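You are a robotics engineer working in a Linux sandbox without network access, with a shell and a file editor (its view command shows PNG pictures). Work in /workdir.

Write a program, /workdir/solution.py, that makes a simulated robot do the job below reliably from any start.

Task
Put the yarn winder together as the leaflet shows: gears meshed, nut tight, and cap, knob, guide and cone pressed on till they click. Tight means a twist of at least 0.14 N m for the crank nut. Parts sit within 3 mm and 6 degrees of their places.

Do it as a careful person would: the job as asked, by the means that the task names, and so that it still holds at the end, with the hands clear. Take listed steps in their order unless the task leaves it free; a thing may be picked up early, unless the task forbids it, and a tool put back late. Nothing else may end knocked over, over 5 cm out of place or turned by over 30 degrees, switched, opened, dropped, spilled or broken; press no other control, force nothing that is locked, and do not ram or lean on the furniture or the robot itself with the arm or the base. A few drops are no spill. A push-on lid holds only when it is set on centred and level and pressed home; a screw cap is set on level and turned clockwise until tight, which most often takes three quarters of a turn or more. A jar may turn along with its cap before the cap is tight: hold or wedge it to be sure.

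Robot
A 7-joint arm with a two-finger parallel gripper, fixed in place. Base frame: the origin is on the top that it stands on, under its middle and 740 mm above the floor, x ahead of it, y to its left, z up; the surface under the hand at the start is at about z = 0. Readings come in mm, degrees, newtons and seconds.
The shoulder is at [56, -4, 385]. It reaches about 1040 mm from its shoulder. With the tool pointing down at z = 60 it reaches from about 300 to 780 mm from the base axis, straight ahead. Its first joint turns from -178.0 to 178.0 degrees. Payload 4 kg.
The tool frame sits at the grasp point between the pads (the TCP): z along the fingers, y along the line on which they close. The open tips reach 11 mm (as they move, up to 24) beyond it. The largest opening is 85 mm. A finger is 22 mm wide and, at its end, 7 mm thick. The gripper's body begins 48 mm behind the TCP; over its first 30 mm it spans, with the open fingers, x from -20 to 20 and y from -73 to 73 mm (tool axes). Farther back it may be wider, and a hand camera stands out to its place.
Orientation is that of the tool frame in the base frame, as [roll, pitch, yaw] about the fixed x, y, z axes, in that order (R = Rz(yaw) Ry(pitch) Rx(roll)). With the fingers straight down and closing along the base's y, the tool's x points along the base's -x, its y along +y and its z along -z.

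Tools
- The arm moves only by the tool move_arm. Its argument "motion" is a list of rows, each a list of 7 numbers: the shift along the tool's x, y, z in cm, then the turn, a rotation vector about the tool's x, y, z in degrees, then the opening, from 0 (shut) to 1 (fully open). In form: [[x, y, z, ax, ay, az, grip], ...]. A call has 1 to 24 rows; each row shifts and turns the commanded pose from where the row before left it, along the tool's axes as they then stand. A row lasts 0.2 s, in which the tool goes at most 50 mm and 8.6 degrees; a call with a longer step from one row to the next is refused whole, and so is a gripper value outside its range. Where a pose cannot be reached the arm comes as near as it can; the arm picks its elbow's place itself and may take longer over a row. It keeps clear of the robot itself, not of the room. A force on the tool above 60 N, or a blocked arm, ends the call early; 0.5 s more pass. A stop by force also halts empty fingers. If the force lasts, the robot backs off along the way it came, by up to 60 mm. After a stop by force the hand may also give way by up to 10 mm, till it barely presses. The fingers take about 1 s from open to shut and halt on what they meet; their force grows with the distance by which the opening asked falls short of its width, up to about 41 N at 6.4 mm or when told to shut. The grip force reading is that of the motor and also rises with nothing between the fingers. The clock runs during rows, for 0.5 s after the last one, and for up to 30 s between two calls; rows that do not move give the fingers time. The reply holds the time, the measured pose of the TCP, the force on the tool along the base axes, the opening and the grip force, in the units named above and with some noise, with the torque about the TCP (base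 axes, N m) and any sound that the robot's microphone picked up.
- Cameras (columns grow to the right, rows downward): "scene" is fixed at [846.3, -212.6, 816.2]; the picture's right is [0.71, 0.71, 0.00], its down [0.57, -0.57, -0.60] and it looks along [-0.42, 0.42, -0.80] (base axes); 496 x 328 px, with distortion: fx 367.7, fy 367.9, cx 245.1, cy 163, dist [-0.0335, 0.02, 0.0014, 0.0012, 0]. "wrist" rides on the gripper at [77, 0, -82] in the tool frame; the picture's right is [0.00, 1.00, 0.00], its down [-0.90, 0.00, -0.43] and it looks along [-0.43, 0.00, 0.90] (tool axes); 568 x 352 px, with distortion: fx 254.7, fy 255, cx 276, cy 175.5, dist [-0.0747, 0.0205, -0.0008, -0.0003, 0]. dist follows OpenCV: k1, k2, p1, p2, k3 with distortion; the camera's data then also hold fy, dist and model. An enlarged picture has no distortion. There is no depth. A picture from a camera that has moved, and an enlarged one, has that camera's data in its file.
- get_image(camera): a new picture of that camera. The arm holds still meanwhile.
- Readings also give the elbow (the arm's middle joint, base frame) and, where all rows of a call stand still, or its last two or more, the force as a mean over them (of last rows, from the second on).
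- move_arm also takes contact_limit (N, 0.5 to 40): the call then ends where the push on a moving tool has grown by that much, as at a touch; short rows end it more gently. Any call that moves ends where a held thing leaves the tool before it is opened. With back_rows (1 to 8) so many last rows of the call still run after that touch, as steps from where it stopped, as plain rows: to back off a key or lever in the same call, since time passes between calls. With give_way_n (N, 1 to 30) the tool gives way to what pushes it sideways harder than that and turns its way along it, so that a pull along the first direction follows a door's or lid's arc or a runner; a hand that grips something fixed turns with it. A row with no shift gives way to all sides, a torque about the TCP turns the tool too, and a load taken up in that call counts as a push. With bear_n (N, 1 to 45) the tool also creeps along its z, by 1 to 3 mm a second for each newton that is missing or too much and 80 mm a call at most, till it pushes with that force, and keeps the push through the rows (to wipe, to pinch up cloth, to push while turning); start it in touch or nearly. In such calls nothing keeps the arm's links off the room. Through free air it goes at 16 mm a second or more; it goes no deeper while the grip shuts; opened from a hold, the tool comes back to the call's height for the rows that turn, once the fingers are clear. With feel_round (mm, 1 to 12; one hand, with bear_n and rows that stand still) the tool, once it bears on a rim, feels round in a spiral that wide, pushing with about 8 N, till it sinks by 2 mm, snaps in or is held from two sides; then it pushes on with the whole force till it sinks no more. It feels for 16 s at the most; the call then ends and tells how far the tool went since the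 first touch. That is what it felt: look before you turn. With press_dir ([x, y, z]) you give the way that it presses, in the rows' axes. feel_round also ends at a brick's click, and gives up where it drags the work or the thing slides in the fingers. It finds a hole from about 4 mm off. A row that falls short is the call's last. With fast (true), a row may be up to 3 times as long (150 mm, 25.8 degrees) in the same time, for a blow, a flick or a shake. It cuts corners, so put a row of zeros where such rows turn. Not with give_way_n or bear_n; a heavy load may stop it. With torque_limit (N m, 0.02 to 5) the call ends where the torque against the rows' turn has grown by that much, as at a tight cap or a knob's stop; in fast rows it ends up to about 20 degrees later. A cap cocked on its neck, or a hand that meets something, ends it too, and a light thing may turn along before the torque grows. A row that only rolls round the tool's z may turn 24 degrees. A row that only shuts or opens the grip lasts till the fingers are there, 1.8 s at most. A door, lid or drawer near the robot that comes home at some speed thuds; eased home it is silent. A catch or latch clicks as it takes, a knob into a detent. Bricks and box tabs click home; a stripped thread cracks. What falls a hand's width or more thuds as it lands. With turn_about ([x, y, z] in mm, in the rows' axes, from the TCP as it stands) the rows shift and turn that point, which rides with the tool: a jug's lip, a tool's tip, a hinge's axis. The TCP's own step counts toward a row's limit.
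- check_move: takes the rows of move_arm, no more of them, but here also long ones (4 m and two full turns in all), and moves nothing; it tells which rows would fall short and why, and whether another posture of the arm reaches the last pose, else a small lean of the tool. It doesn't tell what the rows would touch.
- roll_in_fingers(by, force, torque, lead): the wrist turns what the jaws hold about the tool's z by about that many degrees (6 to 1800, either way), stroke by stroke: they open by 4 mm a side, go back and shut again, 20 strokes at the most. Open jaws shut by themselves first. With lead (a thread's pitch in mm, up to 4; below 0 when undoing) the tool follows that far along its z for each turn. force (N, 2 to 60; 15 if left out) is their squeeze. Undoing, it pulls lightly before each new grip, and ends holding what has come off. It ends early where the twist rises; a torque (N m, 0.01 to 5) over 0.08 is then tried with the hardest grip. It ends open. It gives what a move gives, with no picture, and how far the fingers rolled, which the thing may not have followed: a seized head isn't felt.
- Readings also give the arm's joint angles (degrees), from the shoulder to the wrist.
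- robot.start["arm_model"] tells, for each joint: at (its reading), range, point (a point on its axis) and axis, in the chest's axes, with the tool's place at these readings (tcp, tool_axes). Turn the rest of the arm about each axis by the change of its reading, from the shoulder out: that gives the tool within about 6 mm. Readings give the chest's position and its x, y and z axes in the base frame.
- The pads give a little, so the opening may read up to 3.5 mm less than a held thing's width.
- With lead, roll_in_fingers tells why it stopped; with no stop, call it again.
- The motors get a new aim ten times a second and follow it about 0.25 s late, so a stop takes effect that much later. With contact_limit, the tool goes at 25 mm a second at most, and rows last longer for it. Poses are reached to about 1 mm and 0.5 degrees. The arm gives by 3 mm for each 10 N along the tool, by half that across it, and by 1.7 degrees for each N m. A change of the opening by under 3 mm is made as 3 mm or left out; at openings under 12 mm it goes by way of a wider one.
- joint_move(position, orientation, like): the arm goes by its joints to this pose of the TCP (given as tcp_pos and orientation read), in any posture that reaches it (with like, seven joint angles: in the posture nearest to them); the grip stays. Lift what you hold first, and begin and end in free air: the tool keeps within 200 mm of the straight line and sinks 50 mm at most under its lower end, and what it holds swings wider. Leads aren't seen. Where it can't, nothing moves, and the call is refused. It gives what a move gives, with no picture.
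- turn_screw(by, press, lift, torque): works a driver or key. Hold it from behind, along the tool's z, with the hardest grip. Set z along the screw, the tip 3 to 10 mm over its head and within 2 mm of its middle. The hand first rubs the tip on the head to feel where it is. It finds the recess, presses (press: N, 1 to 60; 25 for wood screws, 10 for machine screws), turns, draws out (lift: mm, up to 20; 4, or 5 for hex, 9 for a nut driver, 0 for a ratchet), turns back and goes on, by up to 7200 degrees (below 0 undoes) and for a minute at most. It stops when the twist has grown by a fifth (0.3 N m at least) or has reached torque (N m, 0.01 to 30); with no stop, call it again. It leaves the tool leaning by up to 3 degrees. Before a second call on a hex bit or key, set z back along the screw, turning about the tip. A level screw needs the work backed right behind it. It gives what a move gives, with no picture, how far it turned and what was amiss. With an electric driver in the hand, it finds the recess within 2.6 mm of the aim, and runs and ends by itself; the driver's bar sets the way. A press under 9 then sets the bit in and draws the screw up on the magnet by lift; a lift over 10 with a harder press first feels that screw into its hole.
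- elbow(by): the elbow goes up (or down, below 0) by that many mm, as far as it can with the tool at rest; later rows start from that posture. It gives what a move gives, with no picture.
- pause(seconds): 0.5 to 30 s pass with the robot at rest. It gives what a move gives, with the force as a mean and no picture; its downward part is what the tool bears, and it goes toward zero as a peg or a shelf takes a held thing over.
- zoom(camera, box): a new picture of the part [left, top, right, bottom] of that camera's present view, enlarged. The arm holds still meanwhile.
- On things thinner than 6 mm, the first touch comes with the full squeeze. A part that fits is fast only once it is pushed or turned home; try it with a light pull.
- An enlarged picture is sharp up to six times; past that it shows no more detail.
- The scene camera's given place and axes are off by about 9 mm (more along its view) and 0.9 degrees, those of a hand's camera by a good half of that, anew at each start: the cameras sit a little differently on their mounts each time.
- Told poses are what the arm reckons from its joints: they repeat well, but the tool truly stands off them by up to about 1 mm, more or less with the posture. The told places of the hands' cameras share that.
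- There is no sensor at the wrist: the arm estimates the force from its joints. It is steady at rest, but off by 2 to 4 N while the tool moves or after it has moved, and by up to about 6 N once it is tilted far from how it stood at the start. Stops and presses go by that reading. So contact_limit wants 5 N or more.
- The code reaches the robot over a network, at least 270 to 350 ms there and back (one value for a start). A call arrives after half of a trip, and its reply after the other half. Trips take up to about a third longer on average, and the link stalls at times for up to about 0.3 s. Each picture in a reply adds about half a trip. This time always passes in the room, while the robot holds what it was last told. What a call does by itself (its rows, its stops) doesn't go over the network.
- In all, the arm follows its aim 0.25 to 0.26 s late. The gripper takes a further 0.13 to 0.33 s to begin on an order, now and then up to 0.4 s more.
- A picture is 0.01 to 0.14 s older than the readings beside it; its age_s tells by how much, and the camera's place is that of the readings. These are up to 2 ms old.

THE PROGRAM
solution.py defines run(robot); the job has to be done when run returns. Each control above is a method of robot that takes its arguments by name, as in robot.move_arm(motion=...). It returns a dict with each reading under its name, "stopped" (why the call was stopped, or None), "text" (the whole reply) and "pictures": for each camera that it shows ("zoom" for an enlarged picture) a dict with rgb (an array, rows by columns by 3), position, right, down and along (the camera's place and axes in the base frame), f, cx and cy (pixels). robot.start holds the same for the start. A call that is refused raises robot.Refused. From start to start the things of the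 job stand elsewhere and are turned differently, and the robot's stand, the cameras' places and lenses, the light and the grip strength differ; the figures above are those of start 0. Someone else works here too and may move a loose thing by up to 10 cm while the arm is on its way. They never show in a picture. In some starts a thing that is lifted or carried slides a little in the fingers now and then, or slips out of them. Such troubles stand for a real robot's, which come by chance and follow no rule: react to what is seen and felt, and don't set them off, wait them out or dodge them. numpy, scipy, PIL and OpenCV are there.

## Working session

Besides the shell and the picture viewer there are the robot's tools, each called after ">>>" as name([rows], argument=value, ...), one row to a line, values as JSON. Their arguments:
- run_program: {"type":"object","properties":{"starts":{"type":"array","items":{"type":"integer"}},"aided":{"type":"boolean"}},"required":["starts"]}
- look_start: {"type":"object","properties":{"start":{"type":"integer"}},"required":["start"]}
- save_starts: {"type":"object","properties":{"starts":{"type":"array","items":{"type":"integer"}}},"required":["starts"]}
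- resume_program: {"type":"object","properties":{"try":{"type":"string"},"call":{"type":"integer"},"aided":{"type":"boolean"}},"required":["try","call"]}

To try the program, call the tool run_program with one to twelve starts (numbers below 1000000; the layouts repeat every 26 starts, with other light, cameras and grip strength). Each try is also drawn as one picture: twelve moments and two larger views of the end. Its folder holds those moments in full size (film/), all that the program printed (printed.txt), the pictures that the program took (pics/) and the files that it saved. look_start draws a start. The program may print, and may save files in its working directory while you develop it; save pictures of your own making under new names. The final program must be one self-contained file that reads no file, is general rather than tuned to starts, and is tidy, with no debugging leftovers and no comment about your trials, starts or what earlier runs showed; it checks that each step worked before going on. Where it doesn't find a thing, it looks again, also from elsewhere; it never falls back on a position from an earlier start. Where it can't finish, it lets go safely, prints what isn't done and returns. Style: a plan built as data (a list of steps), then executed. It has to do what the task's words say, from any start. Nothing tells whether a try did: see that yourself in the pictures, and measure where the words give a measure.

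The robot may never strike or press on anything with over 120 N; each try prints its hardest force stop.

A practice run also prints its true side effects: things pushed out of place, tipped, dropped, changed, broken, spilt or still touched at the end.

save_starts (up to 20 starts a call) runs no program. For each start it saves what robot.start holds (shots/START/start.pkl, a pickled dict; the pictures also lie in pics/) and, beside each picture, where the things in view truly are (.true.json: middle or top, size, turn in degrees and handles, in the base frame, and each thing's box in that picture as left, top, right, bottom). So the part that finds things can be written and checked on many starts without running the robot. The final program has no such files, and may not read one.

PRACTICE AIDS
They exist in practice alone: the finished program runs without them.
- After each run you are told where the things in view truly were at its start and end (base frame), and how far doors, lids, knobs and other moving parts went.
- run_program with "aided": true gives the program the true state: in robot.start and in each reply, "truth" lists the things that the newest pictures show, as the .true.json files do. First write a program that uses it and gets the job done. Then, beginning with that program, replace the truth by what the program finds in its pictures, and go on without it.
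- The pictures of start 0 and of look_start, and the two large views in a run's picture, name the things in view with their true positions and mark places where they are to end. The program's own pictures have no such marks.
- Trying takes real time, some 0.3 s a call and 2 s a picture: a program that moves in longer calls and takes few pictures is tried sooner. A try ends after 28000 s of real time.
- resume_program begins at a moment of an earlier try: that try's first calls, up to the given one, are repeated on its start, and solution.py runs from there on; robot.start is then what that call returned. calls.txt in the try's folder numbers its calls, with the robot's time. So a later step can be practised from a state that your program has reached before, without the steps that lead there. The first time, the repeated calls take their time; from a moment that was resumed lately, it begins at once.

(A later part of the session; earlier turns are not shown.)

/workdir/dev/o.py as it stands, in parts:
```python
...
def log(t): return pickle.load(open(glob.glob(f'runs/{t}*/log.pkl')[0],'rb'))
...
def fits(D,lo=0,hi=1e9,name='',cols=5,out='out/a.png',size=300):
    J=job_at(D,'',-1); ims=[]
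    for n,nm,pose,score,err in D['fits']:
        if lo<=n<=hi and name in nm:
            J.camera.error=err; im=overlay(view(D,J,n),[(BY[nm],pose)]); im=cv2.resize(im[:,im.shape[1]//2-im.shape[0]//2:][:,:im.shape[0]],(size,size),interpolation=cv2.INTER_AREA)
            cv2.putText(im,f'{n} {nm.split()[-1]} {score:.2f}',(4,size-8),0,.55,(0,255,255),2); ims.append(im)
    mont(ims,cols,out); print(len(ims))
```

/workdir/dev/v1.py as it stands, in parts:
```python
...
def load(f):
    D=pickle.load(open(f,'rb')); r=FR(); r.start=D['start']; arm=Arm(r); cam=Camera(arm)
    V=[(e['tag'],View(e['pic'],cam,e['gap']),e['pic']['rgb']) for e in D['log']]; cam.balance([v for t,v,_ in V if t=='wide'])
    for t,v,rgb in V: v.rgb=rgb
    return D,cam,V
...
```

```bash
cd /workdir; cat runs/018_start1/printed.txt | cut -c1-220 | sed -n '25,175p'
```

```text
[  54.2 #25] recognise base [511.  246.2  28. ] s=0.58 sup=188 at [512.3 240.   38.3] tilt 0.1 
[  54.2 #27] calib [-4.1 -3.8 10.8] [-0.33, 0.19, 0.38] base [525.9 245.1   0. ] -0.05
[  54.2 #27] ===== find the parts cpu 13
[  54.2 #29] recognise peg block [734.3 275.5  10. ] s=0.82 sup=26 at [749.1 267.7  16.5] tilt 0.0 err [-2.9 -1.3 -0.5] ttilt 0
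[  54.2 #30] recognise winding cone [615.1 157.5  34.4] s=0.65 sup=91 at [592.8 132.8  33.4] tilt 104.4 err [-11.2   6.8  -4.6] ttilt 88
[  54.2 #31] recognise crank gear [506.8 340.9   5. ] s=0.53 sup=50 at [504.6 344.6  13. ] tilt 0.1 err [ 0.6  0.6 -0. ] ttilt 0
[  54.2 #32] recognise idler gear [322.6 218.8   5. ] s=0.56 sup=49 at [320.8 216.7  12. ] tilt 0.1 err [0.8 0.7 0. ] ttilt 0
[  54.2 #33] recognise yarn guide [699.9 273.   69.5] s=0.48 sup=36 at [801.5 263.9  69.4] tilt 0.5 err [ 0.5 -0.1  0.4] ttilt 0
[  54.2 #34] recognise crank nut [596.5 146.7   7.5] none
[  54.2 #34] look for small gear [410.5 134.5   5. ] 340
[  67.7 #35]     joint 0  [410.6  60.4 239.8] tilt 15 F [ 1.1  0.8 -0.6] g 0.0 [ -3  21   0 119 -22  44 -70] 
[  69.3 #36]     move_ 3  [410.8  59.  239.7] tilt 15 F [-2.2  0.5  1.5] g 0.0  
[  69.3 #38] recognise small gear [405.6 139.4   5. ] s=0.58 sup=56 at [408.  135.7  27.1] tilt 0.1 err [-0.   0.7  0.1] ttilt 0
[  69.3 #39] recognise crank nut [625.8 202.    7.5] none
[  69.3 #40] recognise crank nut [570.5 202.    7.5] none
[  69.3 #40] look for crank nut [911.8 195.5   7.5] 340
[  75.3 #41]     joint 0  [592.6  92.2 189.9] tilt 12 F [-1.2 -0.7  1. ] g 0.0 [ 17  42   2  88  14  48 -82] 
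[  78.4 #42]     joint 0  [767.9 278.7 189. ] tilt 45 F [-0.2  0.1  1. ] g 0.0 [ 38  64   2  57  52  52 -98] 
[  79.9 #43]     move_ 3  [768.1 278.5 190.3] tilt 45 F [ 0.  -0.3  0.8] g 0.0  
[  79.9 #45] recognise crank nut [915.  195.5   7.5] s=0.60 sup=33 at [911.7 195.4   7.5] tilt 0.0 err [ 0.7  0.4 -0.5] ttilt 0
[  79.9 #46] recognise crank knob [777.8 -27.8   8.5] s=0.93 sup=41 at [776.8 -30.7   8.5] tilt 89.9 err [ 0.8  0.3 -0.5] ttilt 90
[  79.9 #47] recognise axle cap [627.1  93.8   7.5] s=0.58 sup=15 at [624.8  91.7   7.5] tilt 0.0 err [ 0.8 -0.3 -0.5] ttilt 0
[  79.9 #47] ===== put on the small gear cpu 18
[  79.9 #47] inspect small gear
[  79.9 #47] look for small gear [408.  135.7  27.1] 230.0
[  86.2 #48]     joint 0  [607.3 160.5 148.6] tilt 19 F [ 1.9 -0.5  1.1] g 0.0 [ 28  52   2  79  23  52 -55] 
[  89.3 #49]     joint 0  [427.4 136.1 166.8] tilt 15 F [ 0.7 -2.   1.5] g 0.0 [ 17  40   0 101  -5  54 -13] 
[  90.7 #50]     move_ 3  [427.6 135.3 166.6] tilt 15 F [ 1.1 -0.8  1.4] g 0.0  
[  90.7 #51] recognise small gear [408.  135.7  27.1] s=0.60 sup=60 at [408.2 135.5  27. ] tilt 0.0 err [0.2 0.5 0. ] ttilt 0
[  90.7 #52] TAKE small gear cost 3 width 19 tilts 0 0 to [480.5 245.1  18. ] hold [ 0.   0.  42.2]
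[  95.7 #53]     joint 0  [407.4 135.7  96.8] tilt 0 F [-0.8  0.9  1. ] g 0.0 [ 20  40  -1 121   2  18  -8] 
[  97.1 #54]     move_ 3  [409.1 135.   98. ] tilt 0 F [-1.2 -0.7  0.9] g 27.9  
[  97.1 #55] measure small gear s=0.63 sup=63 at [408.4 135.9  26.9] tilt 0.2 err [ 0.4  0.9 -0.1] ttilt 0 moved [0.27, 0.39, -0.09] [0.  0.2 0. ]
[  98.9 #56]     move_ 2  [408.2 136.2  82.1] tilt 0 F [-0.2  0.2  0.8] g 27.9  
[ 101.3 #57]     move_ 8 {'contact_limit': 9} [408.4 136.   41.9] tilt 0 F [0.6 0.2 2.1] g 27.9  
[ 102.7 #58]     move_ 1  [408.2 136.   42. ] tilt 0 F [0.6 0.3 2.5] g 18.3  
[ 104.2 #59]     move_ 3  [408.  135.9  66.2] tilt 0 F [-0.6  0.6  1.3] g 18.3  
[ 105.9 #60]     move_ 4  [408.5 136.3 110.8] tilt 0 F [-0.8  1.2  0.5] g 18.3  
[ 107.9 #61]     joint 0  [479.7 245.9 111.3] tilt 0 F [-1.   0.2  3.1] g 18.3 [ 30  46   0  99   0  35 -15] 
[ 109.3 #62]     move_ 3  [480.2 245.  107.6] tilt 1 F [1.2 0.1 1.7] g 18.3  
[ 109.3 #63] measure small gear s=0.51 sup=31 at [479.8 245.5  92.4] tilt 0.2 err [-0.2  0.5 -0.6] ttilt 0 moved [-0.63, -0.75, 0.14] [-0.3 -0.3 -0. ]
[ 111.1 #64]     move_ 2  [481.  244.2  96.7] tilt 1 F [-0.3 -0.2  1. ] g 18.3  
[ 112.3 #65]     move_ 2  [480.6 245.4  95.6] tilt 1 F [-0.5 -0.8  1. ] g 18.3  
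[ 113.5 #66]     move_ 2  [481.8 244.3  96.6] tilt 1 F [-0.3 -0.8  1.4] g 18.3  
[ 117.5 #67]     move_ 16 {'contact_limit': 8} [480.7 244.7  60. ] tilt 1 F [-1.9 -2.   6. ] g 18.3  
[ 117.5 #67] threaded -0.2 off [-0.3 -0. ]
[ 117.5 #67] let go at [480.2 245.1  17.8] in base [-45.7  -0.   17.8]
[ 118.9 #68]     move_ 3  [480.7 244.6  60. ] tilt 1 F [-2.  -0.6  4.5] g 18.3  
[ 120.6 #69]     move_ 1  [480.3 244.3  59.7] tilt 1 F [ 0.  -0.9  0.5] g 27.6  
[ 122.8 #70]     move_ 7  [479.5 243.6 115. ] tilt 1 F [-0.5  0.1  0. ] g 27.6  
[ 122.8 #71] SEEN small gear 0.06406497012100587
[ 122.8 #71] ===== mesh the idler gear cpu 20
[ 122.8 #71] inspect idler gear
[ 122.8 #71] look for idler gear [320.8 216.7  12. ] 230.0
[ 125.6 #72]     joint 0  [340.  217.1 151.8] tilt 15 F [ 0.3 -0.8  1.8] g 27.6 [ 30  37   0 111 -11  44 -22] 
[ 127.0 #73]     move_ 3  [340.6 216.5 151.4] tilt 15 F [-0.6 -0.8  0.6] g 0.0  
[ 127.0 #74] recognise idler gear [320.8 216.7  12. ] s=0.55 sup=52 at [320.8 216.8  12.1] tilt 0.4 err [0.8 0.8 0.1] ttilt 0
[ 127.0 #75] TAKE idler gear cost 14 width 19 tilts 0 0 to [525.9 245.1  18. ] hold [ 0.   0.  36.7]
[ 131.7 #76]     joint 0  [319.5 217.2  91.9] tilt 0 F [-1.1 -0.1  2.6] g 0.0 [ 40  40   1 128  -4  12 -36] 
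[ 133.1 #77]     move_ 3  [320.3 217.7  92. ] tilt 1 F [-0.1 -1.2  1.5] g 27.9  
[ 133.1 #78] measure idler gear s=0.60 sup=60 at [320.7 217.2  12.2] tilt 0.4 err [0.7 1.2 0.2] ttilt 0 moved [-0.07, 0.35, 0.05] [-0.  -0.1 -0. ]
[ 134.9 #79]     move_ 2  [319.7 216.3  76.9] tilt 0 F [-1.   0.1  2.4] g 27.9  
[ 137.5 #80]     move_ 9 {'contact_limit': 9} [321.3 217.6  36.9] tilt 1 F [-0.1 -0.1  0.4] g 27.9  
[ 138.8 #81]     move_ 2  [320.1 217.4  37.1] tilt 1 F [-1.4  1.1  0.8] g 27.9  
[ 140.0 #82]     move_ 2  [321.3 217.2  37.1] tilt 1 F [-0.1 -0.6  1.2] g 27.9  
[ 141.8 #83]     move_ 1  [321.  217.2  37.1] tilt 1 F [1.2 0.6 1.6] g 20.1  
[ 143.3 #84]     move_ 3  [320.9 217.3  61.1] tilt 1 F [2.2 0.1 1.5] g 20.1  
[ 145.2 #85]     move_ 5  [321.1 217.  141.1] tilt 1 F [-0.1 -0.9  1.6] g 20.1  
[ 148.0 #86]     joint 0  [525.6 246.8 140.7] tilt 0 F [-1.4 -1.3  1.8] g 20.1 [ 28  46   0  89   0  44 -28] 
[ 149.6 #87]     move_ 4  [525.4 244.9 105.2] tilt 1 F [ 0.  -2.3  1.3] g 20.1  
[ 149.6 #88] measure idler gear s=0.63 sup=52 at [525.7 245.5  81. ] tilt 0.4 err [0.7 0.5 0. ] ttilt 1 moved [0.86, -0.67, -0.75] [-0.1  0.5  0. ]
[ 151.4 #89]     move_ 2  [526.6 244.4  93.2] tilt 0 F [-0.1 -1.6  1.7] g 20.1  
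[ 152.6 #90]     move_ 2  [525.7 244.   93.3] tilt 1 F [ 0.9 -0.3  0.9] g 20.1  
[ 153.8 #91]     move_ 2  [525.2 244.9  92.2] tilt 1 F [ 1.1 -1.5  1.1] g 20.1  
[ 157.6 #92]     move_ 16 {'contact_limit': 8} [526.6 244.5  63.9] tilt 0 F [1.8 0.  2.5] g 20.1  ['stopped in row 15: the force on the tool changed by as much as was asked; the commanded pose now lies on the r']
[ 157.6 #92] threaded 9.7 off [0.9 0.2]
[ 159.9 #93]     move_ 7 {'bear_n': 6} [526.4 244.5  57.5] tilt 0 F [4.9 0.5 2.9] g 20.1  
[ 161.1 #94]     move_ 2 {'contact_limit': 8} [526.4 244.7  55.1] tilt 0 F [ 1.3 -1.1  7.6] g 20.1  
[ 161.1 #94] let go at [527.  245.4  18.9] in base [ 1.1  0.3 18.9]
[ 162.7 #95]     move_ 4  [526.4 244.7  55.1] tilt 0 F [ 2.6 -0.4  3.6] g 20.1  
[ 164.6 #96]     move_ 1  [526.1 244.7  54.8] tilt 0 F [ 0.2 -0.5  0.9] g 28.8  
[ 166.7 #97]     move_ 6  [525.4 244.6 109. ] tilt 0 F [-1.1  0.   1.6] g 28.8  
[ 166.7 #98] SEEN idler gear -0.4739537278626287
[ 166.7 #98] ===== mesh the crank gear cpu 22
[ 166.7 #98] inspect crank gear
[ 166.7 #98] look for crank gear [504.6 344.6  13. ] 230.0
[ 170.0 #99]     joint 0  [521.3 335.6 152.2] tilt 15 F [-0.2 -0.8  1.1] g 28.8 [ 29  55   1  68 -15  65 -52] 
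[ 171.4 #100]     move_ 3  [521.8 334.3 153.4] tilt 15 F [0.6 0.7 2.7] g 0.0  
[ 171.4 #101] recognise crank gear [504.6 344.6  13. ] s=0.56 sup=55 at [504.6 344.3  12.8] tilt 0.0 err [ 0.6  0.3 -0.2] ttilt 0
[ 171.4 #102] TAKE crank gear cost 20 width 21.6 tilts 0 0 to [593.7 245.   18. ] hold [ 0.   0.  36.6]
[ 177.9 #103]     joint 0  [504.8 343.8  91.7] tilt 0 F [-0.5 -0.7  0.6] g 0.0 [37 55 -1 81  0 44 18] 
[ 179.3 #104]     move_ 3  [504.6 344.7  91.6] tilt 0 F [ 0.4 -1.6  0. ] g 30.7  
[ 179.3 #105] measure crank gear s=0.60 sup=61 at [504.2 344.6  12.7] tilt 0.3 err [ 0.2  0.6 -0.3] ttilt 0 moved [-0.36, 0.21, -0.14] [ 0.3 -0.2 -0. ]
[ 181.0 #106]     move_ 2  [504.1 344.9  75.7] tilt 0 F [-0.1 -0.8  0.7] g 30.7  
[ 183.5 #107]     move_ 8 {'contact_limit': 9} [503.8 344.   36.6] tilt 0 F [-0.3 -1.2  0.9] g 30.7  
[ 184.7 #108]     move_ 2  [503.7 344.   36.9] tilt 0 F [-0.3 -1.3  0.7] g 30.7  
[ 185.9 #109]     move_ 2  [504.5 345.3  36. ] tilt 0 F [-0.6 -1.1 -0.7] g 30.7  
[ 187.6 #110]     move_ 1  [504.3 345.2  36. ] tilt 0 F [0.6 0.  1. ] g 21.1  
[ 189.0 #111]     move_ 3  [504.4 344.9  60.3] tilt 0 F [1.  0.1 0.7] g 21.1  
[ 190.8 #112]     move_ 4  [504.1 344.7 105. ] tilt 0 F [ 0.8 -1.6  0.7] g 21.1  
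[ 198.4 #113]     joint 0  [594.7 243.3 108.4] tilt 0 F [ 1.  -0.6  0.5] g 21.1 [  25   56    2   75   -2   49 -113] 
[ 199.8 #114]     move_ 3  [594.  244.1 107.6] tilt 1 F [-0.9  0.3 -0.6] g 21.1  
[ 199.8 #115] measure crank gear s=0.51 sup=41 at [594.4 245.7  85.2] tilt 0.5 err [ 0.4 -0.3  0.2] ttilt 1 moved [-0.79, -0.77, -0.85] [-0.  -0.2 -0. ]
[ 201.5 #116]     move_ 2  [592.9 243.8  95.7] tilt 0 F [0.3 0.  0.1] g 21.1  
[ 202.8 #117]     move_ 2  [592.8 243.8  95.4] tilt 0 F [ 2.3 -2.4  0.1] g 21.1  
[ 203.9 #118]     move_ 2  [593.2 243.7  95.5] tilt 0 F [ 0.3 -0.2  0.7] g 21.1  
[ 208.1 #119]     move_ 18 {'contact_limit': 8} [593.7 243.3  63.1] tilt 0 F [-1.3 -0.4  0.2] g 21.1  ['stopped in row 17: the force on the tool changed by as much as was asked; the commanded pose now lies on the r']
[ 208.1 #119] threaded 9.7 off [ 0.4 -0.4]
[ 210.4 #120]     move_ 7 {'bear_n': 6} [593.6 243.4  53.8] tilt 0 F [-3.1 -1.3  7.7] g 21.1  
[ 211.4 #121]     move_ 1 {'contact_limit': 8} [593.5 243.5  53.7] tilt 0 F [-3.8 -1.7 11.4] g 21.1  
[ 211.4 #121] let go at [594.2 244.8  18.3] in base [68.3 -0.2 18.3]
[ 213.0 #122]     move_ 4  [593.5 243.5  53.7] tilt 0 F [-1.6 -0.7  5.9] g 21.1  
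[ 214.9 #123]     move_ 1  [593.5 243.5  53.7] tilt 0 F [0.6 0.2 2.2] g 30.4  
[ 217.1 #124]     move_ 7  [592.8 243.2 107.1] tilt 0 F [0.2 0.4 0.6] g 30.4  
[ 217.1 #125] SEEN crank gear -0.10561950928303787
[ 217.1 #125] ===== put on the nut cpu 24
[ 217.1 #125] inspect crank nut
[ 217.1 #125] look for crank nut [911.7 195.4   7.5] 230.0
[ 220.8 #126]     joint 0  [864.4 167.7 137.2] tilt 30 F [-2.2  0.3  1. ] g 30.4 [   8   68    2   47  -21   38 -145] 
[ 222.2 #127]     move_ 3  [864.3 167.7 137.1] tilt 30 F [-1.1  0.4  0.9] g 0.0  
[ 222.2 #128] recognise crank nut [911.7 195.4   7.5] s=0.60 sup=32 at [911.5 195.7   7.7] tilt 0.7 err [ 0.5  0.7 -0.3] ttilt 0
[ 222.2 #129] TAKE crank nut cost 36 width 26 tilts 37 36 to [593.7 245.   48.7] hold [-6.2 -1.7 28.3]
[ 232.7 #130]     joint 0  [873.5 185.2  72.4] tilt 36 F [-0.9 -1.1  1.5] g 0.0 [12 72 -1 55 -6 17  8] 
[ 234.2 #131]     move_ 3  [873.4 185.2  72.2] tilt 37 F [-1.2 -0.3 -0.2] g 34.7  
[ 234.2 #132] measure crank nut s=0.73 sup=40 at [911.9 196.2   7.8] tilt 1.2 err [ 0.9  1.2 -0.2] ttilt 0 moved [0.44, 0.45, 0.15] [ 0.2 -0.5 -0. ]
[ 235.9 #133]     move_ 2  [882.  187.8  60.3] tilt 37 F [0.1 1.  1.9] g 34.7  
[ 238.5 #134]     move_ 9 {'contact_limit': 9} [905.2 194.1  28.9] tilt 37 F [-0.3 -0.7  1.7] g 34.7  
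[ 239.7 #135]     move_ 2  [905.6 194.2  28.6] tilt 37 F [-1.4 -0.9  0.5] g 34.7  
[ 241.3 #136]     move_ 1  [905.5 194.2  28.5] tilt 37 F [-1.2 -1.   0.8] g 25.7  
[ 242.8 #137]     move_ 3  [905.4 194.2  52.7] tilt 37 F [ 0.3  1.1 -0.1] g 25.7  
[ 245.1 #138]     move_ 7  [904.9 194.2 182.3] tilt 37 F [ 0.3 -0.8 -0.5] g 25.7  
[ 248.0 #139]     joint 0  [778.7 338.8 208.3] tilt 45 F [-2.7  1.8  1.5] g 25.7 [ 23  54   0  77 -44   6  30] 
[ 248.0 #139] REFUSED joint_move was refused: it found no way there; nothing moved
[ 251.7 #140]     move_ 13  [587.  244.8 182.5] tilt 36 F [1.4 1.2 0.3] g 25.7  
[ 253.5 #141]     move_ 5  [587.5 244.7  99.9] tilt 35 F [1.  0.6 1.9] g 25.7  
[ 253.5 #142] measure crank nut s=0.73 sup=38 at [593.3 245.3  78.9] tilt 0.1 err [ 1.3  0.3 -0.1] ttilt 1 moved [-0.45, -0.5, -0.12] [-0.   0.1 -0. ]
[ 255.2 #143]     move_ 2  [588.  245.   88.8] tilt 35 F [-0.8 -0.4  1.4] g 25.7  
[ 256.5 #144]     move_ 2  [588.1 243.6  88.7] tilt 36 F [-2.3  2.3  1. ] g 25.7  
[ 257.7 #145]     move_ 2  [587.8 245.3  88.6] tilt 35 F [ 1.8 -0.3  1.1] g 25.7  
[ 259.7 #146]     move_ 6 {'contact_limit': 8} [588.5 244.5  77.4] tilt 36 F [-0.5  0.2  5.3] g 25.7  
[ 259.7 #146] threaded 0.2 off [0.6 0.2]
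[ 259.7 #146] let go at [594.3 245.2  48.9] in base [68.4  0.2 48.9]
[ 261.2 #147]     move_ 3  [588.5 244.6  77.4] tilt 36 F [ 3.2 -0.3  3.4] g 25.7  
[ 262.6 #148]     move_ 1  [587.3 244.3  76.4] tilt 36 F [0.  0.6 1. ] g 35.3  
[ 264.8 #149]     move_ 7  [554.7 243.3 120.8] tilt 36 F [-0.3 -0.6  0.8] g 35.3  
[ 264.8 #150] SEEN crank nut 2.578216923656697
[ 264.8 #150] ===== tighten the nut cpu 26
[ 268.3 #151]     joint 0  [564.  331.9 104.9] tilt 20 F [-2.  -1.1  1.5] g 35.3 [ 34  50   4  95 -26  17  40] 
[ 271.1 #152]     joint 0  [594.9 243.7 133.8] tilt 0 F [ 0.  -0.8  0.1] g 35.3 [24 53 -1 74  1 52 65] 
[ 272.5 #153]     move_ 3  [594.5 244.9 133.8] tilt 0 F [-0.2 -1.8  0.7] g 35.3  
[ 272.5 #154] measure crank nut s=0.60 sup=32 at [593.5 245.5  56.4] tilt 0.3 err [0.5 0.5 0.4] ttilt 0 moved [-0.86, 0.23, 0.02] [-0.4 -0.2  0. ]
```

```bash
cd /workdir && cat runs/018_start1/printed.txt | cut -c1-260 | sed -n '176,250p' | grep -v '^ \|Trace'; python3 -c "
import pickle
D=pickle.load(open('runs/018_start1/log.pkl','rb'))
for c in D['calls']:
    if c[0].startswith('roll'): print(c[2]['text'][-500:] if not isinstance(c[2],str) else c[2]); print(c[2]['stopped'])
"
```

```text
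[ 274.4 #155]     move_ 2  [593.  246.1 118.6] tilt 0 F [ 0.4 -1.3  0. ] g 35.3  
[ 276.9 #156]     move_ 8 {'contact_limit': 9} [593.8 246.3  78.7] tilt 0 F [-1.2 -0.7  0.8] g 35.3  
[ 278.1 #157]     move_ 2  [593.3 245.1  79. ] tilt 1 F [-1.4 -0.9  2.4] g 35.3  
[ 279.3 #158]     move_ 2  [593.1 246.1  78.7] tilt 0 F [-0.1 -2.   1.9] g 35.3  
[ 331.0 #159]     roll_ 0 {'by': 720, 'force': 30, 'torque': 0.2, 'lead': 1.0} [593.8 244.6  78. ] tilt 0 F [0.4 0.1 0.1] g 38.4  ['fingers rolled: 720.0', 'strokes: 5']
[ 335.0 #160]     move_ 24  [592.7 246.6  77. ] tilt 0 F [-1.8 -1.8 -0.4] g 38.4  ['out of reach, approached as far as the arm can: row 14 (row 14: joint 7 at its end (1 is at the shoulder); sho']
[ 336.1 #161]     move_ 11  [592.3 246.5  78.4] tilt 0 F [-0.7 -1.5  0.4] g 38.4  ['out of reach, approached as far as the arm can: row 1 (row 1: joint 7 at its end (1 is at the shoulder); short']
[ 354.8 #162]     roll_ 0 {'by': 720, 'force': 30, 'torque': 0.2, 'lead': 1.0} [569.  238.9  67.9] tilt 0 F [-1.2  0.   1.8] g 0.0  ['fingers rolled: 0.0', 'strokes: 0', 'stopped: the grip shut on nothing']
[ 358.6 #163]     move_ 15  [595.5 221.8  68. ] tilt 2 F [ -3.3 -28.4   5.2] g 0.0  
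[ 360.3 #164]     move_ 2  [594.4 221.7  68.8] tilt 4 F [ 0.4 -1.7  1.6] g 0.0  ['stops so far: 1', 'stopped in row 2: the arm was blocked; the commanded pose is now the measured one']
[ 381.2 #165]     roll_ 0 {'by': 720, 'force': 30, 'torque': 0.2, 'lead': 1.0} [591.1 220.   65.1] tilt 3 F [-0.2 -0.5  0.2] g 0.0  ['stops so far: 1', 'fingers rolled: 157.0', 'strokes: 2', 'stopped: the grip shut on nothing']
[ 386.5 #166]     move_ 22  [601.  222.3  64.8] tilt 2 F [  8.3 -25.6  -0.2] g 0.0  ['stops so far: 1']
[ 388.3 #167]     move_ 2  [580.8 224.   65.1] tilt 4 F [-4.2 -2.4  3. ] g 0.0  ['stops so far: 2', 'stopped in row 2: the arm was blocked (hand on something outside); the commanded pose is now the measured one']
[ 390.6 #168]     roll_ 0 {'by': 720, 'force': 30, 'torque': 0.2, 'lead': 1.0} [580.5 223.7  65.5] tilt 3 F [-1.5 -0.1 -0.5] g 0.0  ['stops so far: 2', 'fingers rolled: 0.0', 'strokes: 0', 'stopped: the jaws are shut, and hold nothing']
[ 391.8 #169]     move_ 2  [598.6 222.1  65.4] tilt 2 F [ -0.3 -28.8   2.4] g 0.0  ['stops so far: 2']
[ 393.5 #170]     move_ 2  [598.9 221.8  65.9] tilt 3 F [-0.1 -1.3  0.9] g 0.0  ['stops so far: 3', 'stopped in row 2: the arm was blocked; the commanded pose is now the measured one']
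[ 395.8 #171]     roll_ 0 {'by': 720, 'force': 30, 'torque': 0.2, 'lead': 1.0} [598.9 221.7  65.9] tilt 3 F [0.3 0.  0.4] g 0.0  ['stops so far: 3', 'fingers rolled: 0.0', 'strokes: 0', 'stopped: the jaws are shut, and hold nothing']
[ 397.0 #172]     move_ 2  [598.6 222.2  65.7] tilt 2 F [  4.3 -28.8   3.1] g 0.0  ['stops so far: 3']
[ 398.8 #173]     move_ 2  [598.4 221.7  66.1] tilt 3 F [ 1.8 -2.2  2.4] g 0.0  ['stops so far: 4', 'stopped in row 2: the arm was blocked; the commanded pose is now the measured one']
[ 401.0 #174]     roll_ 0 {'by': 720, 'force': 30, 'torque': 0.2, 'lead': 1.0} [598.4 221.7  66.1] tilt 3 F [ 2.  -1.4  1.8] g 0.0  ['stops so far: 4', 'fingers rolled: 0.0', 'strokes: 0', 'stopped: the jaws are shut, and hold nothing']
[ 402.3 #175]     move_ 2  [598.6 222.2  65.9] tilt 2 F [  3.5 -29.5   5. ] g 0.0  ['stops so far: 4']
[ 404.0 #176]     move_ 2  [599.  221.9  66.8] tilt 4 F [ 0.4 -2.8  0.6] g 0.0  ['stops so far: 5', 'stopped in row 2: the arm was blocked; the commanded pose is now the measured one']
[ 406.2 #177]     move_ 7  [598.2 225.3 121.4] tilt 3 F [ 0.4 -1.1  2.5] g 0.0  ['stops so far: 5']
[ 406.2 #178] SEEN crank nut 4.522930039516723
tighten the nut: the nut is not tight
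[ 409.9 #179]     joint 0  [592.8 246.9 134. ] tilt 0 F [-1.3 -1.   2.8] g 0.0 [24 54 -1 74  2 53 64] ['stops so far: 5']
[ 411.3 #180]     move_ 3  [593.2 245.7 133.4] tilt 0 F [-0.5 -2.5  1.7] g 34.7  ['stops so far: 5']
[ 411.3 #181] measure crank nut s=0.60 sup=32 at [593.3 246.4  56.4] tilt 0.1 err [0.3 1.4 2.4] ttilt 0 moved [-0.2, 0.91, -0.04] [ 0.3  0.1 -0. ]
[ 413.1 #182]     move_ 2  [593.6 247.1 119.1] tilt 0 F [0.8 0.4 0.9] g 34.7  ['stops so far: 5']
[ 415.7 #183]     move_ 9 {'contact_limit': 9} [593.1 245.7  78.6] tilt 0 F [ 1.4 -2.2  3. ] g 34.7  ['stops so far: 5']
[ 417.0 #184]     move_ 2  [592.8 246.9  79. ] tilt 0 F [ 1.7 -1.6  1.1] g 34.7  ['stops so far: 5']
[ 418.3 #185]     move_ 2  [592.7 245.8  78.6] tilt 0 F [ 0.4 -1.1  0.6] g 34.7  ['stops so far: 5']
[ 470.3 #186]     roll_ 0 {'by': 720, 'force': 30, 'torque': 0.2, 'lead': 1.0} [593.4 244.5  77.9] tilt 1 F [0.6 0.3 0.9] g 38.4  ['stops so far: 5', 'fingers rolled: 720.0', 'strokes: 5']
[ 474.5 #187]     move_ 24  [592.8 245.9  77.4] tilt 0 F [0.3 0.1 1.2] g 38.4  ['out of reach, approached as far as the arm can: row 14 (row 14: joint 7 at its end (1 is at the shoulder); sho', 'stops so far: 5']
[ 475.5 #188]     move_ 11  [592.8 245.4  77.3] tilt 0 F [ 0.5 -1.6  0.1] g 38.4  ['out of reach, approached as far as the arm can: row 1 (row 1: joint 7 at its end (1 is at the shoulder); short', 'stops so far: 5']
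[ 494.2 #189]     roll_ 0 {'by': 720, 'force': 30, 'torque': 0.2, 'lead': 1.0} [570.5 249.7  69. ] tilt 1 F [-1.  -1.9  0.5] g 0.0  ['stops so far: 5', 'fingers rolled: 0.0', 'strokes: 0', 'stopped: the grip shut on nothing']
[ 498.1 #190]     move_ 15  [593.6 221.8  68.2] tilt 2 F [ -5.8 -27.7   3.1] g 0.0  ['stops so far: 5']
[ 499.8 #191]     move_ 2  [593.6 221.4  68.9] tilt 3 F [ 0.5 -0.6  0.9] g 0.0  ['stops so far: 6', 'stopped in row 2: the arm was blocked; the commanded pose is now the measured one']
[ 519.5 #192]     roll_ 0 {'by': 720, 'force': 30, 'torque': 0.2, 'lead': 1.0} [589.8 219.9  65.9] tilt 4 F [ 1.4 -0.3  1. ] g 0.0  ['stops so far: 6', 'fingers rolled: 157.0', 'strokes: 2', 'stopped: the grip shut on nothing']
[ 524.7 #193]     move_ 22  [601.5 222.8  65.3] tilt 2 F [ 10.  -25.4  -1.8] g 0.0  ['stops so far: 6']
[ 526.5 #194]     move_ 2  [580.6 224.3  65.9] tilt 3 F [-3.6 -3.2  3. ] g 0.0  ['stops so far: 7', 'stopped in row 2: the arm was blocked (hand on something outside); the commanded pose is now the measured one']
[ 528.8 #195]     roll_ 0 {'by': 720, 'force': 30, 'torque': 0.2, 'lead': 1.0} [580.4 224.   65.9] tilt 3 F [-0.2 -2.3  1. ] g 0.0  ['stops so far: 7', 'fingers rolled: 0.0', 'strokes: 0', 'stopped: the jaws are shut, and hold nothing']
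[ 530.0 #196]     move_ 2  [597.4 221.8  65.4] tilt 2 F [  1.7 -29.5   1.2] g 0.0  ['stops so far: 7']
[ 531.7 #197]     move_ 2  [599.2 221.5  65.9] tilt 3 F [-0.2 -4.2  0.8] g 0.0  ['stops so far: 8', 'stopped in row 2: the arm was blocked; the commanded pose is now the measured one']
[ 534.1 #198]     roll_ 0 {'by': 720, 'force': 30, 'torque': 0.2, 'lead': 1.0} [599.2 221.4  65.8] tilt 3 F [-0.4 -2.6  0.1] g 0.0  ['stops so far: 8', 'fingers rolled: 0.0', 'strokes: 0', 'stopped: the jaws are shut, and hold nothing']
[ 535.3 #199]     move_ 2  [598.7 221.8  65.6] tilt 2 F [  6.2 -28.5   2.9] g 0.0  ['stops so far: 8']
[ 537.0 #200]     move_ 2  [590.3 221.4  66.4] tilt 3 F [-0.3 -4.1  2. ] g 0.0  ['stops so far: 9', 'stopped in row 2: the arm was blocked; the commanded pose is now the measured one']
[ 539.3 #201]     roll_ 0 {'by': 720, 'force': 30, 'torque': 0.2, 'lead': 1.0} [590.3 221.3  66.3] tilt 3 F [ 0.9 -2.5  1. ] g 0.0  ['stops so far: 9', 'fingers rolled: 0.0', 'strokes: 0', 'stopped: the jaws are shut, and hold nothing']
[ 540.5 #202]     move_ 2  [592.  221.5  65.6] tilt 2 F [ -5.6 -30.9   7.5] g 0.0  ['stops so far: 9']
[ 542.2 #203]     move_ 2  [607.3 224.8  66.5] tilt 3 F [ 3.  -3.4 -0.6] g 0.0  ['stops so far: 10', 'stopped in row 2: the arm was blocked (hand on something outside); the commanded pose is now the measured one']
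[ 544.5 #204]     move_ 7  [604.9 228.2 121.4] tilt 3 F [-0.4 -2.3  0.7] g 0.0  ['stops so far: 10']
[ 544.5 #205] SEEN crank nut 2.791651498353353
tighten the nut: the nut is not tight
[ 547.9 #206]     joint 0  [593.8 245.9 134. ] tilt 0 F [-0.5 -0.7  0.9] g 0.0 [24 54 -1 74  1 52 65] ['stops so far: 10']
[ 549.3 #207]     move_ 3  [592.3 246.4 133.6] tilt 0 F [-0.9 -0.8  1.4] g 34.7  ['stops so far: 10']
[ 549.3 #208] measure crank nut s=0.59 sup=31 at [593.1 247.3  56.3] tilt 0.5 err [0.1 2.3 3.3] ttilt 0 moved [-0.14, 0.82, -0.12] [0.3 0.2 0. ]
[ 551.1 #209]     move_ 2  [593.6 247.2 118.5] tilt 1 F [-0.7 -0.6  1.6] g 34.7  ['stops so far: 10']
[ 553.6 #210]     move_ 8 {'contact_limit': 9} [593.7 246.4  78.2] tilt 0 F [ 2.1 -1.3  1.9] g 34.7  ['stops so far: 10']
[ 554.8 #211]     move_ 2  [593.7 246.4  78.5] tilt 0 F [ 1.9 -1.5  1.9] g 34.7  ['stops so far: 10']
[ 556.0 #212]     move_ 2  [593.  247.5  78.6] tilt 1 F [ 0.5 -1.3  1. ] g 34.7  ['stops so far: 10']
[ 607.8 #213]     roll_ 0 {'by': 720, 'force': 30, 'torque': 0.2, 'lead': 1.0} [592.6 244.5  77.9] tilt 1 F [-0.9 -1.8  1. ] g 38.8  ['stops so far: 10', 'fingers rolled: 720.0', 'strokes: 5']
time_s: 331.0
tcp_pos: [593.8, 244.6, 78.0]
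orientation: [179.6, 0.3, -90.0]
force: [0.4, 0.1, 0.1]
mean force: [0.59, 0.0, -0.07]
torque: [-0.18, 0.38, 0.01]
finger_gap: 38.4
grip_force: 0.0
joint angles: [37.9, 60.7, 26.9, 75.4, -31.0, 51.3, -93.3]
elbow: [354.0, 222.0, 587.9]
chest position: [-0.1, 0.1, 384.7]
chest axes: [[1.0, 0.0, 0.0], [0.0, 1.0, 0.0], [0.0, 0.0, 1.0]]
fingers rolled: 720.0
strokes: 5
None
time_s: 354.8
tcp_pos: [569.0, 238.9, 67.9]
orientation: [-179.8, -0.1, -14.2]
force: [-1.2, 0.0, 1.8]
mean force: [-1.52, 0.4, 1.87]
torque: [-0.2, 0.11, 0.04]
finger_gap: 0.0
grip_force: 29.9
joint angles: [58.0, 77.7, 72.3, 83.2, -75.4, 74.2, 7.1]
elbow: [286.9, 344.9, 467.9]
chest position: [-0.1, 0.1, 384.7]
chest axes: [[1.0, 0.0, 0.0], [0.0, 1.0, 0.0], [0.0, 0.0, 1.0]]
fingers rolled: 0.0
strokes: 0
stopped: the grip shut on nothing
the grip shut on nothing
time_s: 381.2
tcp_pos: [591.1, 220.0, 65.1]
orientation: [179.1, -3.2, -76.9]
force: [-0.2, -0.5, 0.2]
mean force: [0.05, -0.66, 0.02]
torque: [-0.01, 0.13, 0.04]
finger_gap: 0.0
grip_force: 30.2
joint angles: [54.1, 76.6, 67.9, 77.6, -67.9, 71.1, -60.1]
elbow: [308.2, 327.0, 476.9]
chest position: [-0.1, 0.1, 384.7]
chest axes: [[1.0, 0.0, 0.0], [0.0, 1.0, 0.0], [0.0, 0.0, 1.0]]
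stops so far: 1
fingers rolled: 157.0
strokes: 2
stopped: the grip shut on nothing
the grip shut on nothing
time_s: 390.6
tcp_pos: [580.5, 223.7, 65.5]
orientation: [-178.2, 3.0, 91.6]
force: [-1.5, -0.1, -0.5]
mean force: [-2.0, -0.9, 0.11]
torque: [-0.1, 0.01, -0.04]
finger_gap: 0.0
grip_force: 30.0
joint angles: [44.9, 65.0, 41.2, 77.5, -43.0, 56.4, 96.2]
elbow: [336.0, 266.0, 559.1]
chest position: [-0.1, 0.1, 384.7]
chest axes: [[1.0, 0.0, 0.0], [0.0, 1.0, 0.0], [0.0, 0.0, 1.0]]
stops so far: 2
fingers rolled: 0.0
strokes: 0
stopped: the jaws are shut, and hold nothing
the jaws are shut, and hold nothing
time_s: 395.8
tcp_pos: [598.9, 221.7, 65.9]
orientation: [179.8, 3.1, 91.3]
force: [0.3, 0.0, 0.4]
mean force: [0.26, -0.6, 0.19]
torque: [-0.47, 0.27, 0.0]
finger_gap: 0.0
grip_force: 29.5
joint angles: [43.5, 65.1, 40.0, 75.7, -41.5, 54.8, 94.9]
elbow: [342.9, 259.0, 558.0]
chest position: [-0.1, 0.1, 384.7]
chest axes: [[1.0, 0.0, 0.0], [0.0, 1.0, 0.0], [0.0, 0.0, 1.0]]
stops so far: 3
fingers rolled: 0.0
strokes: 0
stopped: the jaws are shut, and hold nothing
the jaws are shut, and hold nothing
time_s: 401.0
tcp_pos: [598.4, 221.7, 66.1]
orientation: [-179.9, 2.7, 91.0]
force: [2.0, -1.4, 1.8]
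mean force: [2.07, -1.97, 1.77]
torque: [0.0, 0.33, 0.01]
finger_gap: 0.0
grip_force: 29.7
joint angles: [42.5, 64.6, 38.2, 75.7, -40.0, 54.2, 94.0]
elbow: [346.0, 252.8, 562.1]
chest position: [-0.1, 0.1, 384.7]
chest axes: [[1.0, 0.0, 0.0], [0.0, 1.0, 0.0], [0.0, 0.0, 1.0]]
stops so far: 4
fingers rolled: 0.0
strokes: 0
stopped: the jaws are shut, and hold nothing
the jaws are shut, and hold nothing
time_s: 470.3
tcp_pos: [593.4, 244.5, 77.9]
orientation: [-179.3, 0.2, -89.9]
force: [0.6, 0.3, 0.9]
mean force: [0.38, 0.33, 0.87]
torque: [-0.15, 0.19, 0.18]
finger_gap: 38.4
grip_force: 0.0
joint angles: [38.2, 60.1, 26.5, 76.8, -30.6, 49.4, -93.4]
elbow: [351.9, 221.9, 592.0]
chest position: [-0.1, 0.1, 384.7]
chest axes: [[1.0, 0.0, 0.0], [0.0, 1.0, 0.0], [0.0, 0.0, 1.0]]
stops so far: 5
fingers rolled: 720.0
strokes: 5
None
time_s: 494.2
tcp_pos: [570.5, 249.7, 69.0]
orientation: [-179.4, 0.5, -14.8]
force: [-1.0, -1.9, 0.5]
mean force: [-1.02, -1.75, 0.32]
torque: [0.21, 0.23, 0.17]
finger_gap: 0.0
grip_force: 26.9
joint angles: [57.6, 77.0, 70.7, 81.3, -74.1, 74.0, 4.4]
elbow: [288.0, 342.0, 474.0]
chest position: [-0.1, 0.1, 384.7]
chest axes: [[1.0, 0.0, 0.0], [0.0, 1.0, 0.0], [0.0, 0.0, 1.0]]
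stops so far: 5
fingers rolled: 0.0
strokes: 0
stopped: the grip shut on nothing
the grip shut on nothing
time_s: 519.5
tcp_pos: [589.8, 219.9, 65.9]
orientation: [179.1, -4.1, -76.5]
force: [1.4, -0.3, 1.0]
mean force: [1.39, -0.57, 1.14]
torque: [-0.08, 0.4, 0.03]
finger_gap: 0.0
grip_force: 29.8
joint angles: [54.5, 76.1, 67.1, 77.7, -66.4, 70.2, -60.7]
elbow: [306.0, 327.8, 479.9]
chest position: [-0.1, 0.1, 384.7]
chest axes: [[1.0, 0.0, 0.0], [0.0, 1.0, 0.0], [0.0, 0.0, 1.0]]
stops so far: 6
fingers rolled: 157.0
strokes: 2
stopped: the grip shut on nothing
the grip shut on nothing
time_s: 528.8
tcp_pos: [580.4, 224.0, 65.9]
orientation: [-178.7, 3.0, 91.5]
force: [-0.2, -2.3, 1.0]
mean force: [-0.7, -2.23, 1.02]
torque: [0.13, 0.25, 0.07]
finger_gap: 0.0
grip_force: 29.6
joint angles: [44.3, 64.2, 39.2, 78.0, -41.1, 54.7, 95.1]
elbow: [336.9, 261.0, 564.0]
chest position: [-0.1, 0.1, 384.7]
chest axes: [[1.0, 0.0, 0.0], [0.0, 1.0, 0.0], [0.0, 0.0, 1.0]]
stops so far: 7
fingers rolled: 0.0
strokes: 0
stopped: the jaws are shut, and hold nothing
the jaws are shut, and hold nothing
time_s: 534.1
tcp_pos: [599.2, 221.4, 65.8]
orientation: [179.5, 2.9, 91.3]
force: [-0.4, -2.6, 0.1]
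mean force: [-0.22, -3.21, 0.18]
torque: [0.14, 0.06, 0.01]
finger_gap: 0.0
grip_force: 29.5
joint angles: [42.7, 64.3, 37.9, 76.2, -39.7, 53.2, 94.1]
elbow: [345.1, 253.0, 562.8]
chest position: [-0.1, 0.1, 384.7]
chest axes: [[1.0, 0.0, 0.0], [0.0, 1.0, 0.0], [0.0, 0.0, 1.0]]
stops so far: 8
fingers rolled: 0.0
strokes: 0
stopped: the jaws are shut, and hold nothing
the jaws are shut, and hold nothing
time_s: 539.3
tcp_pos: [590.3, 221.3, 66.3]
orientation: [-179.6, 3.2, 92.0]
force: [0.9, -2.5, 1.0]
mean force: [0.72, -2.91, 1.01]
torque: [0.2, 0.36, 0.03]
finger_gap: 0.0
grip_force: 29.2
joint angles: [42.4, 63.6, 36.2, 77.0, -37.5, 52.9, 93.3]
elbow: [344.1, 250.0, 569.0]
chest position: [-0.1, 0.1, 384.7]
chest axes: [[1.0, 0.0, 0.0], [0.0, 1.0, 0.0], [0.0, 0.0, 1.0]]
stops so far: 9
fingers rolled: 0.0
strokes: 0
stopped: the jaws are shut, and hold nothing
the jaws are shut, and hold nothing
time_s: 607.8
tcp_pos: [592.6, 244.5, 77.9]
orientation: [-179.5, 1.1, -89.3]
force: [-0.9, -1.8, 1.0]
mean force: [-0.65, -1.28, 1.06]
torque: [0.08, 0.05, 0.02]
finger_gap: 38.8
grip_force: 0.1
joint angles: [37.6, 59.9, 26.0, 77.2, -31.2, 49.1, -91.8]
elbow: [353.0, 218.0, 592.9]
chest position: [-0.1, 0.1, 384.7]
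chest axes: [[1.0, 0.0, 0.0], [0.0, 1.0, 0.0], [0.0, 0.0, 1.0]]
stops so far: 10
fingers rolled: 720.0
strokes: 5
None
```

```bash
cd /workdir && python3 -c "
import pickle
D=pickle.load(open('runs/018_start1/log.pkl','rb'))
for i in (160,161,164,165):
    c=D['calls'][i]; print(c[0],c[2]['stopped'], c[2]['text'].split('chest axes')[1][50:]); print(list(c[2]))
"; cat > /tmp/a.py <<'EOF'
exec(open('dev/o.py').read())
D=log('018'); fits(D,28,155,cols=6,size=270)
EOF
OMP_NUM_THREADS=1 python3 /tmp/a.py
```

```text
move_arm None 0]]
['stopped', 'text', 'time_s', 'tcp_pos', 'orientation', 'force', 'torque', 'finger_gap', 'grip_force', 'joint angles', 'elbow', 'out of reach, approached as far as the arm can', "joints allow a turn about the tool's z of", 'chest position', 'chest axes', 'truth', 'pictures']
move_arm None 0]]
['stopped', 'text', 'time_s', 'tcp_pos', 'orientation', 'force', 'torque', 'finger_gap', 'grip_force', 'joint angles', 'elbow', 'out of reach, approached as far as the arm can', "joints allow a turn about the tool's z of", 'chest position', 'chest axes', 'truth', 'pictures']
move_arm stopped in row 2: the arm was blocked; the commanded pose is now the measured one 0.0, 1.0]]
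stops so far: 1
stopped in row 2: the arm was blocked; the commanded pose is now the measured one
['stopped', 'text', 'time_s', 'tcp_pos', 'orientation', 'force', 'torque', 'finger_gap', 'grip_force', 'joint angles', 'elbow', "joints allow a turn about the tool's z of", 'chest position', 'chest axes', 'stops so far', 'stopped in row 2', 'truth', 'pictures']
roll_in_fingers the grip shut on nothing 0]]
stops so far: 1
fingers rolled: 157.0
strokes: 2
stopped: the grip shut on nothing
['stopped', 'text', 'time_s', 'tcp_pos', 'orientation', 'force', 'mean force', 'torque', 'finger_gap', 'grip_force', 'joint angles', 'elbow', 'chest position', 'chest axes', 'stops so far', 'fingers rolled', 'strokes', 'truth', 'pictures']
25
```

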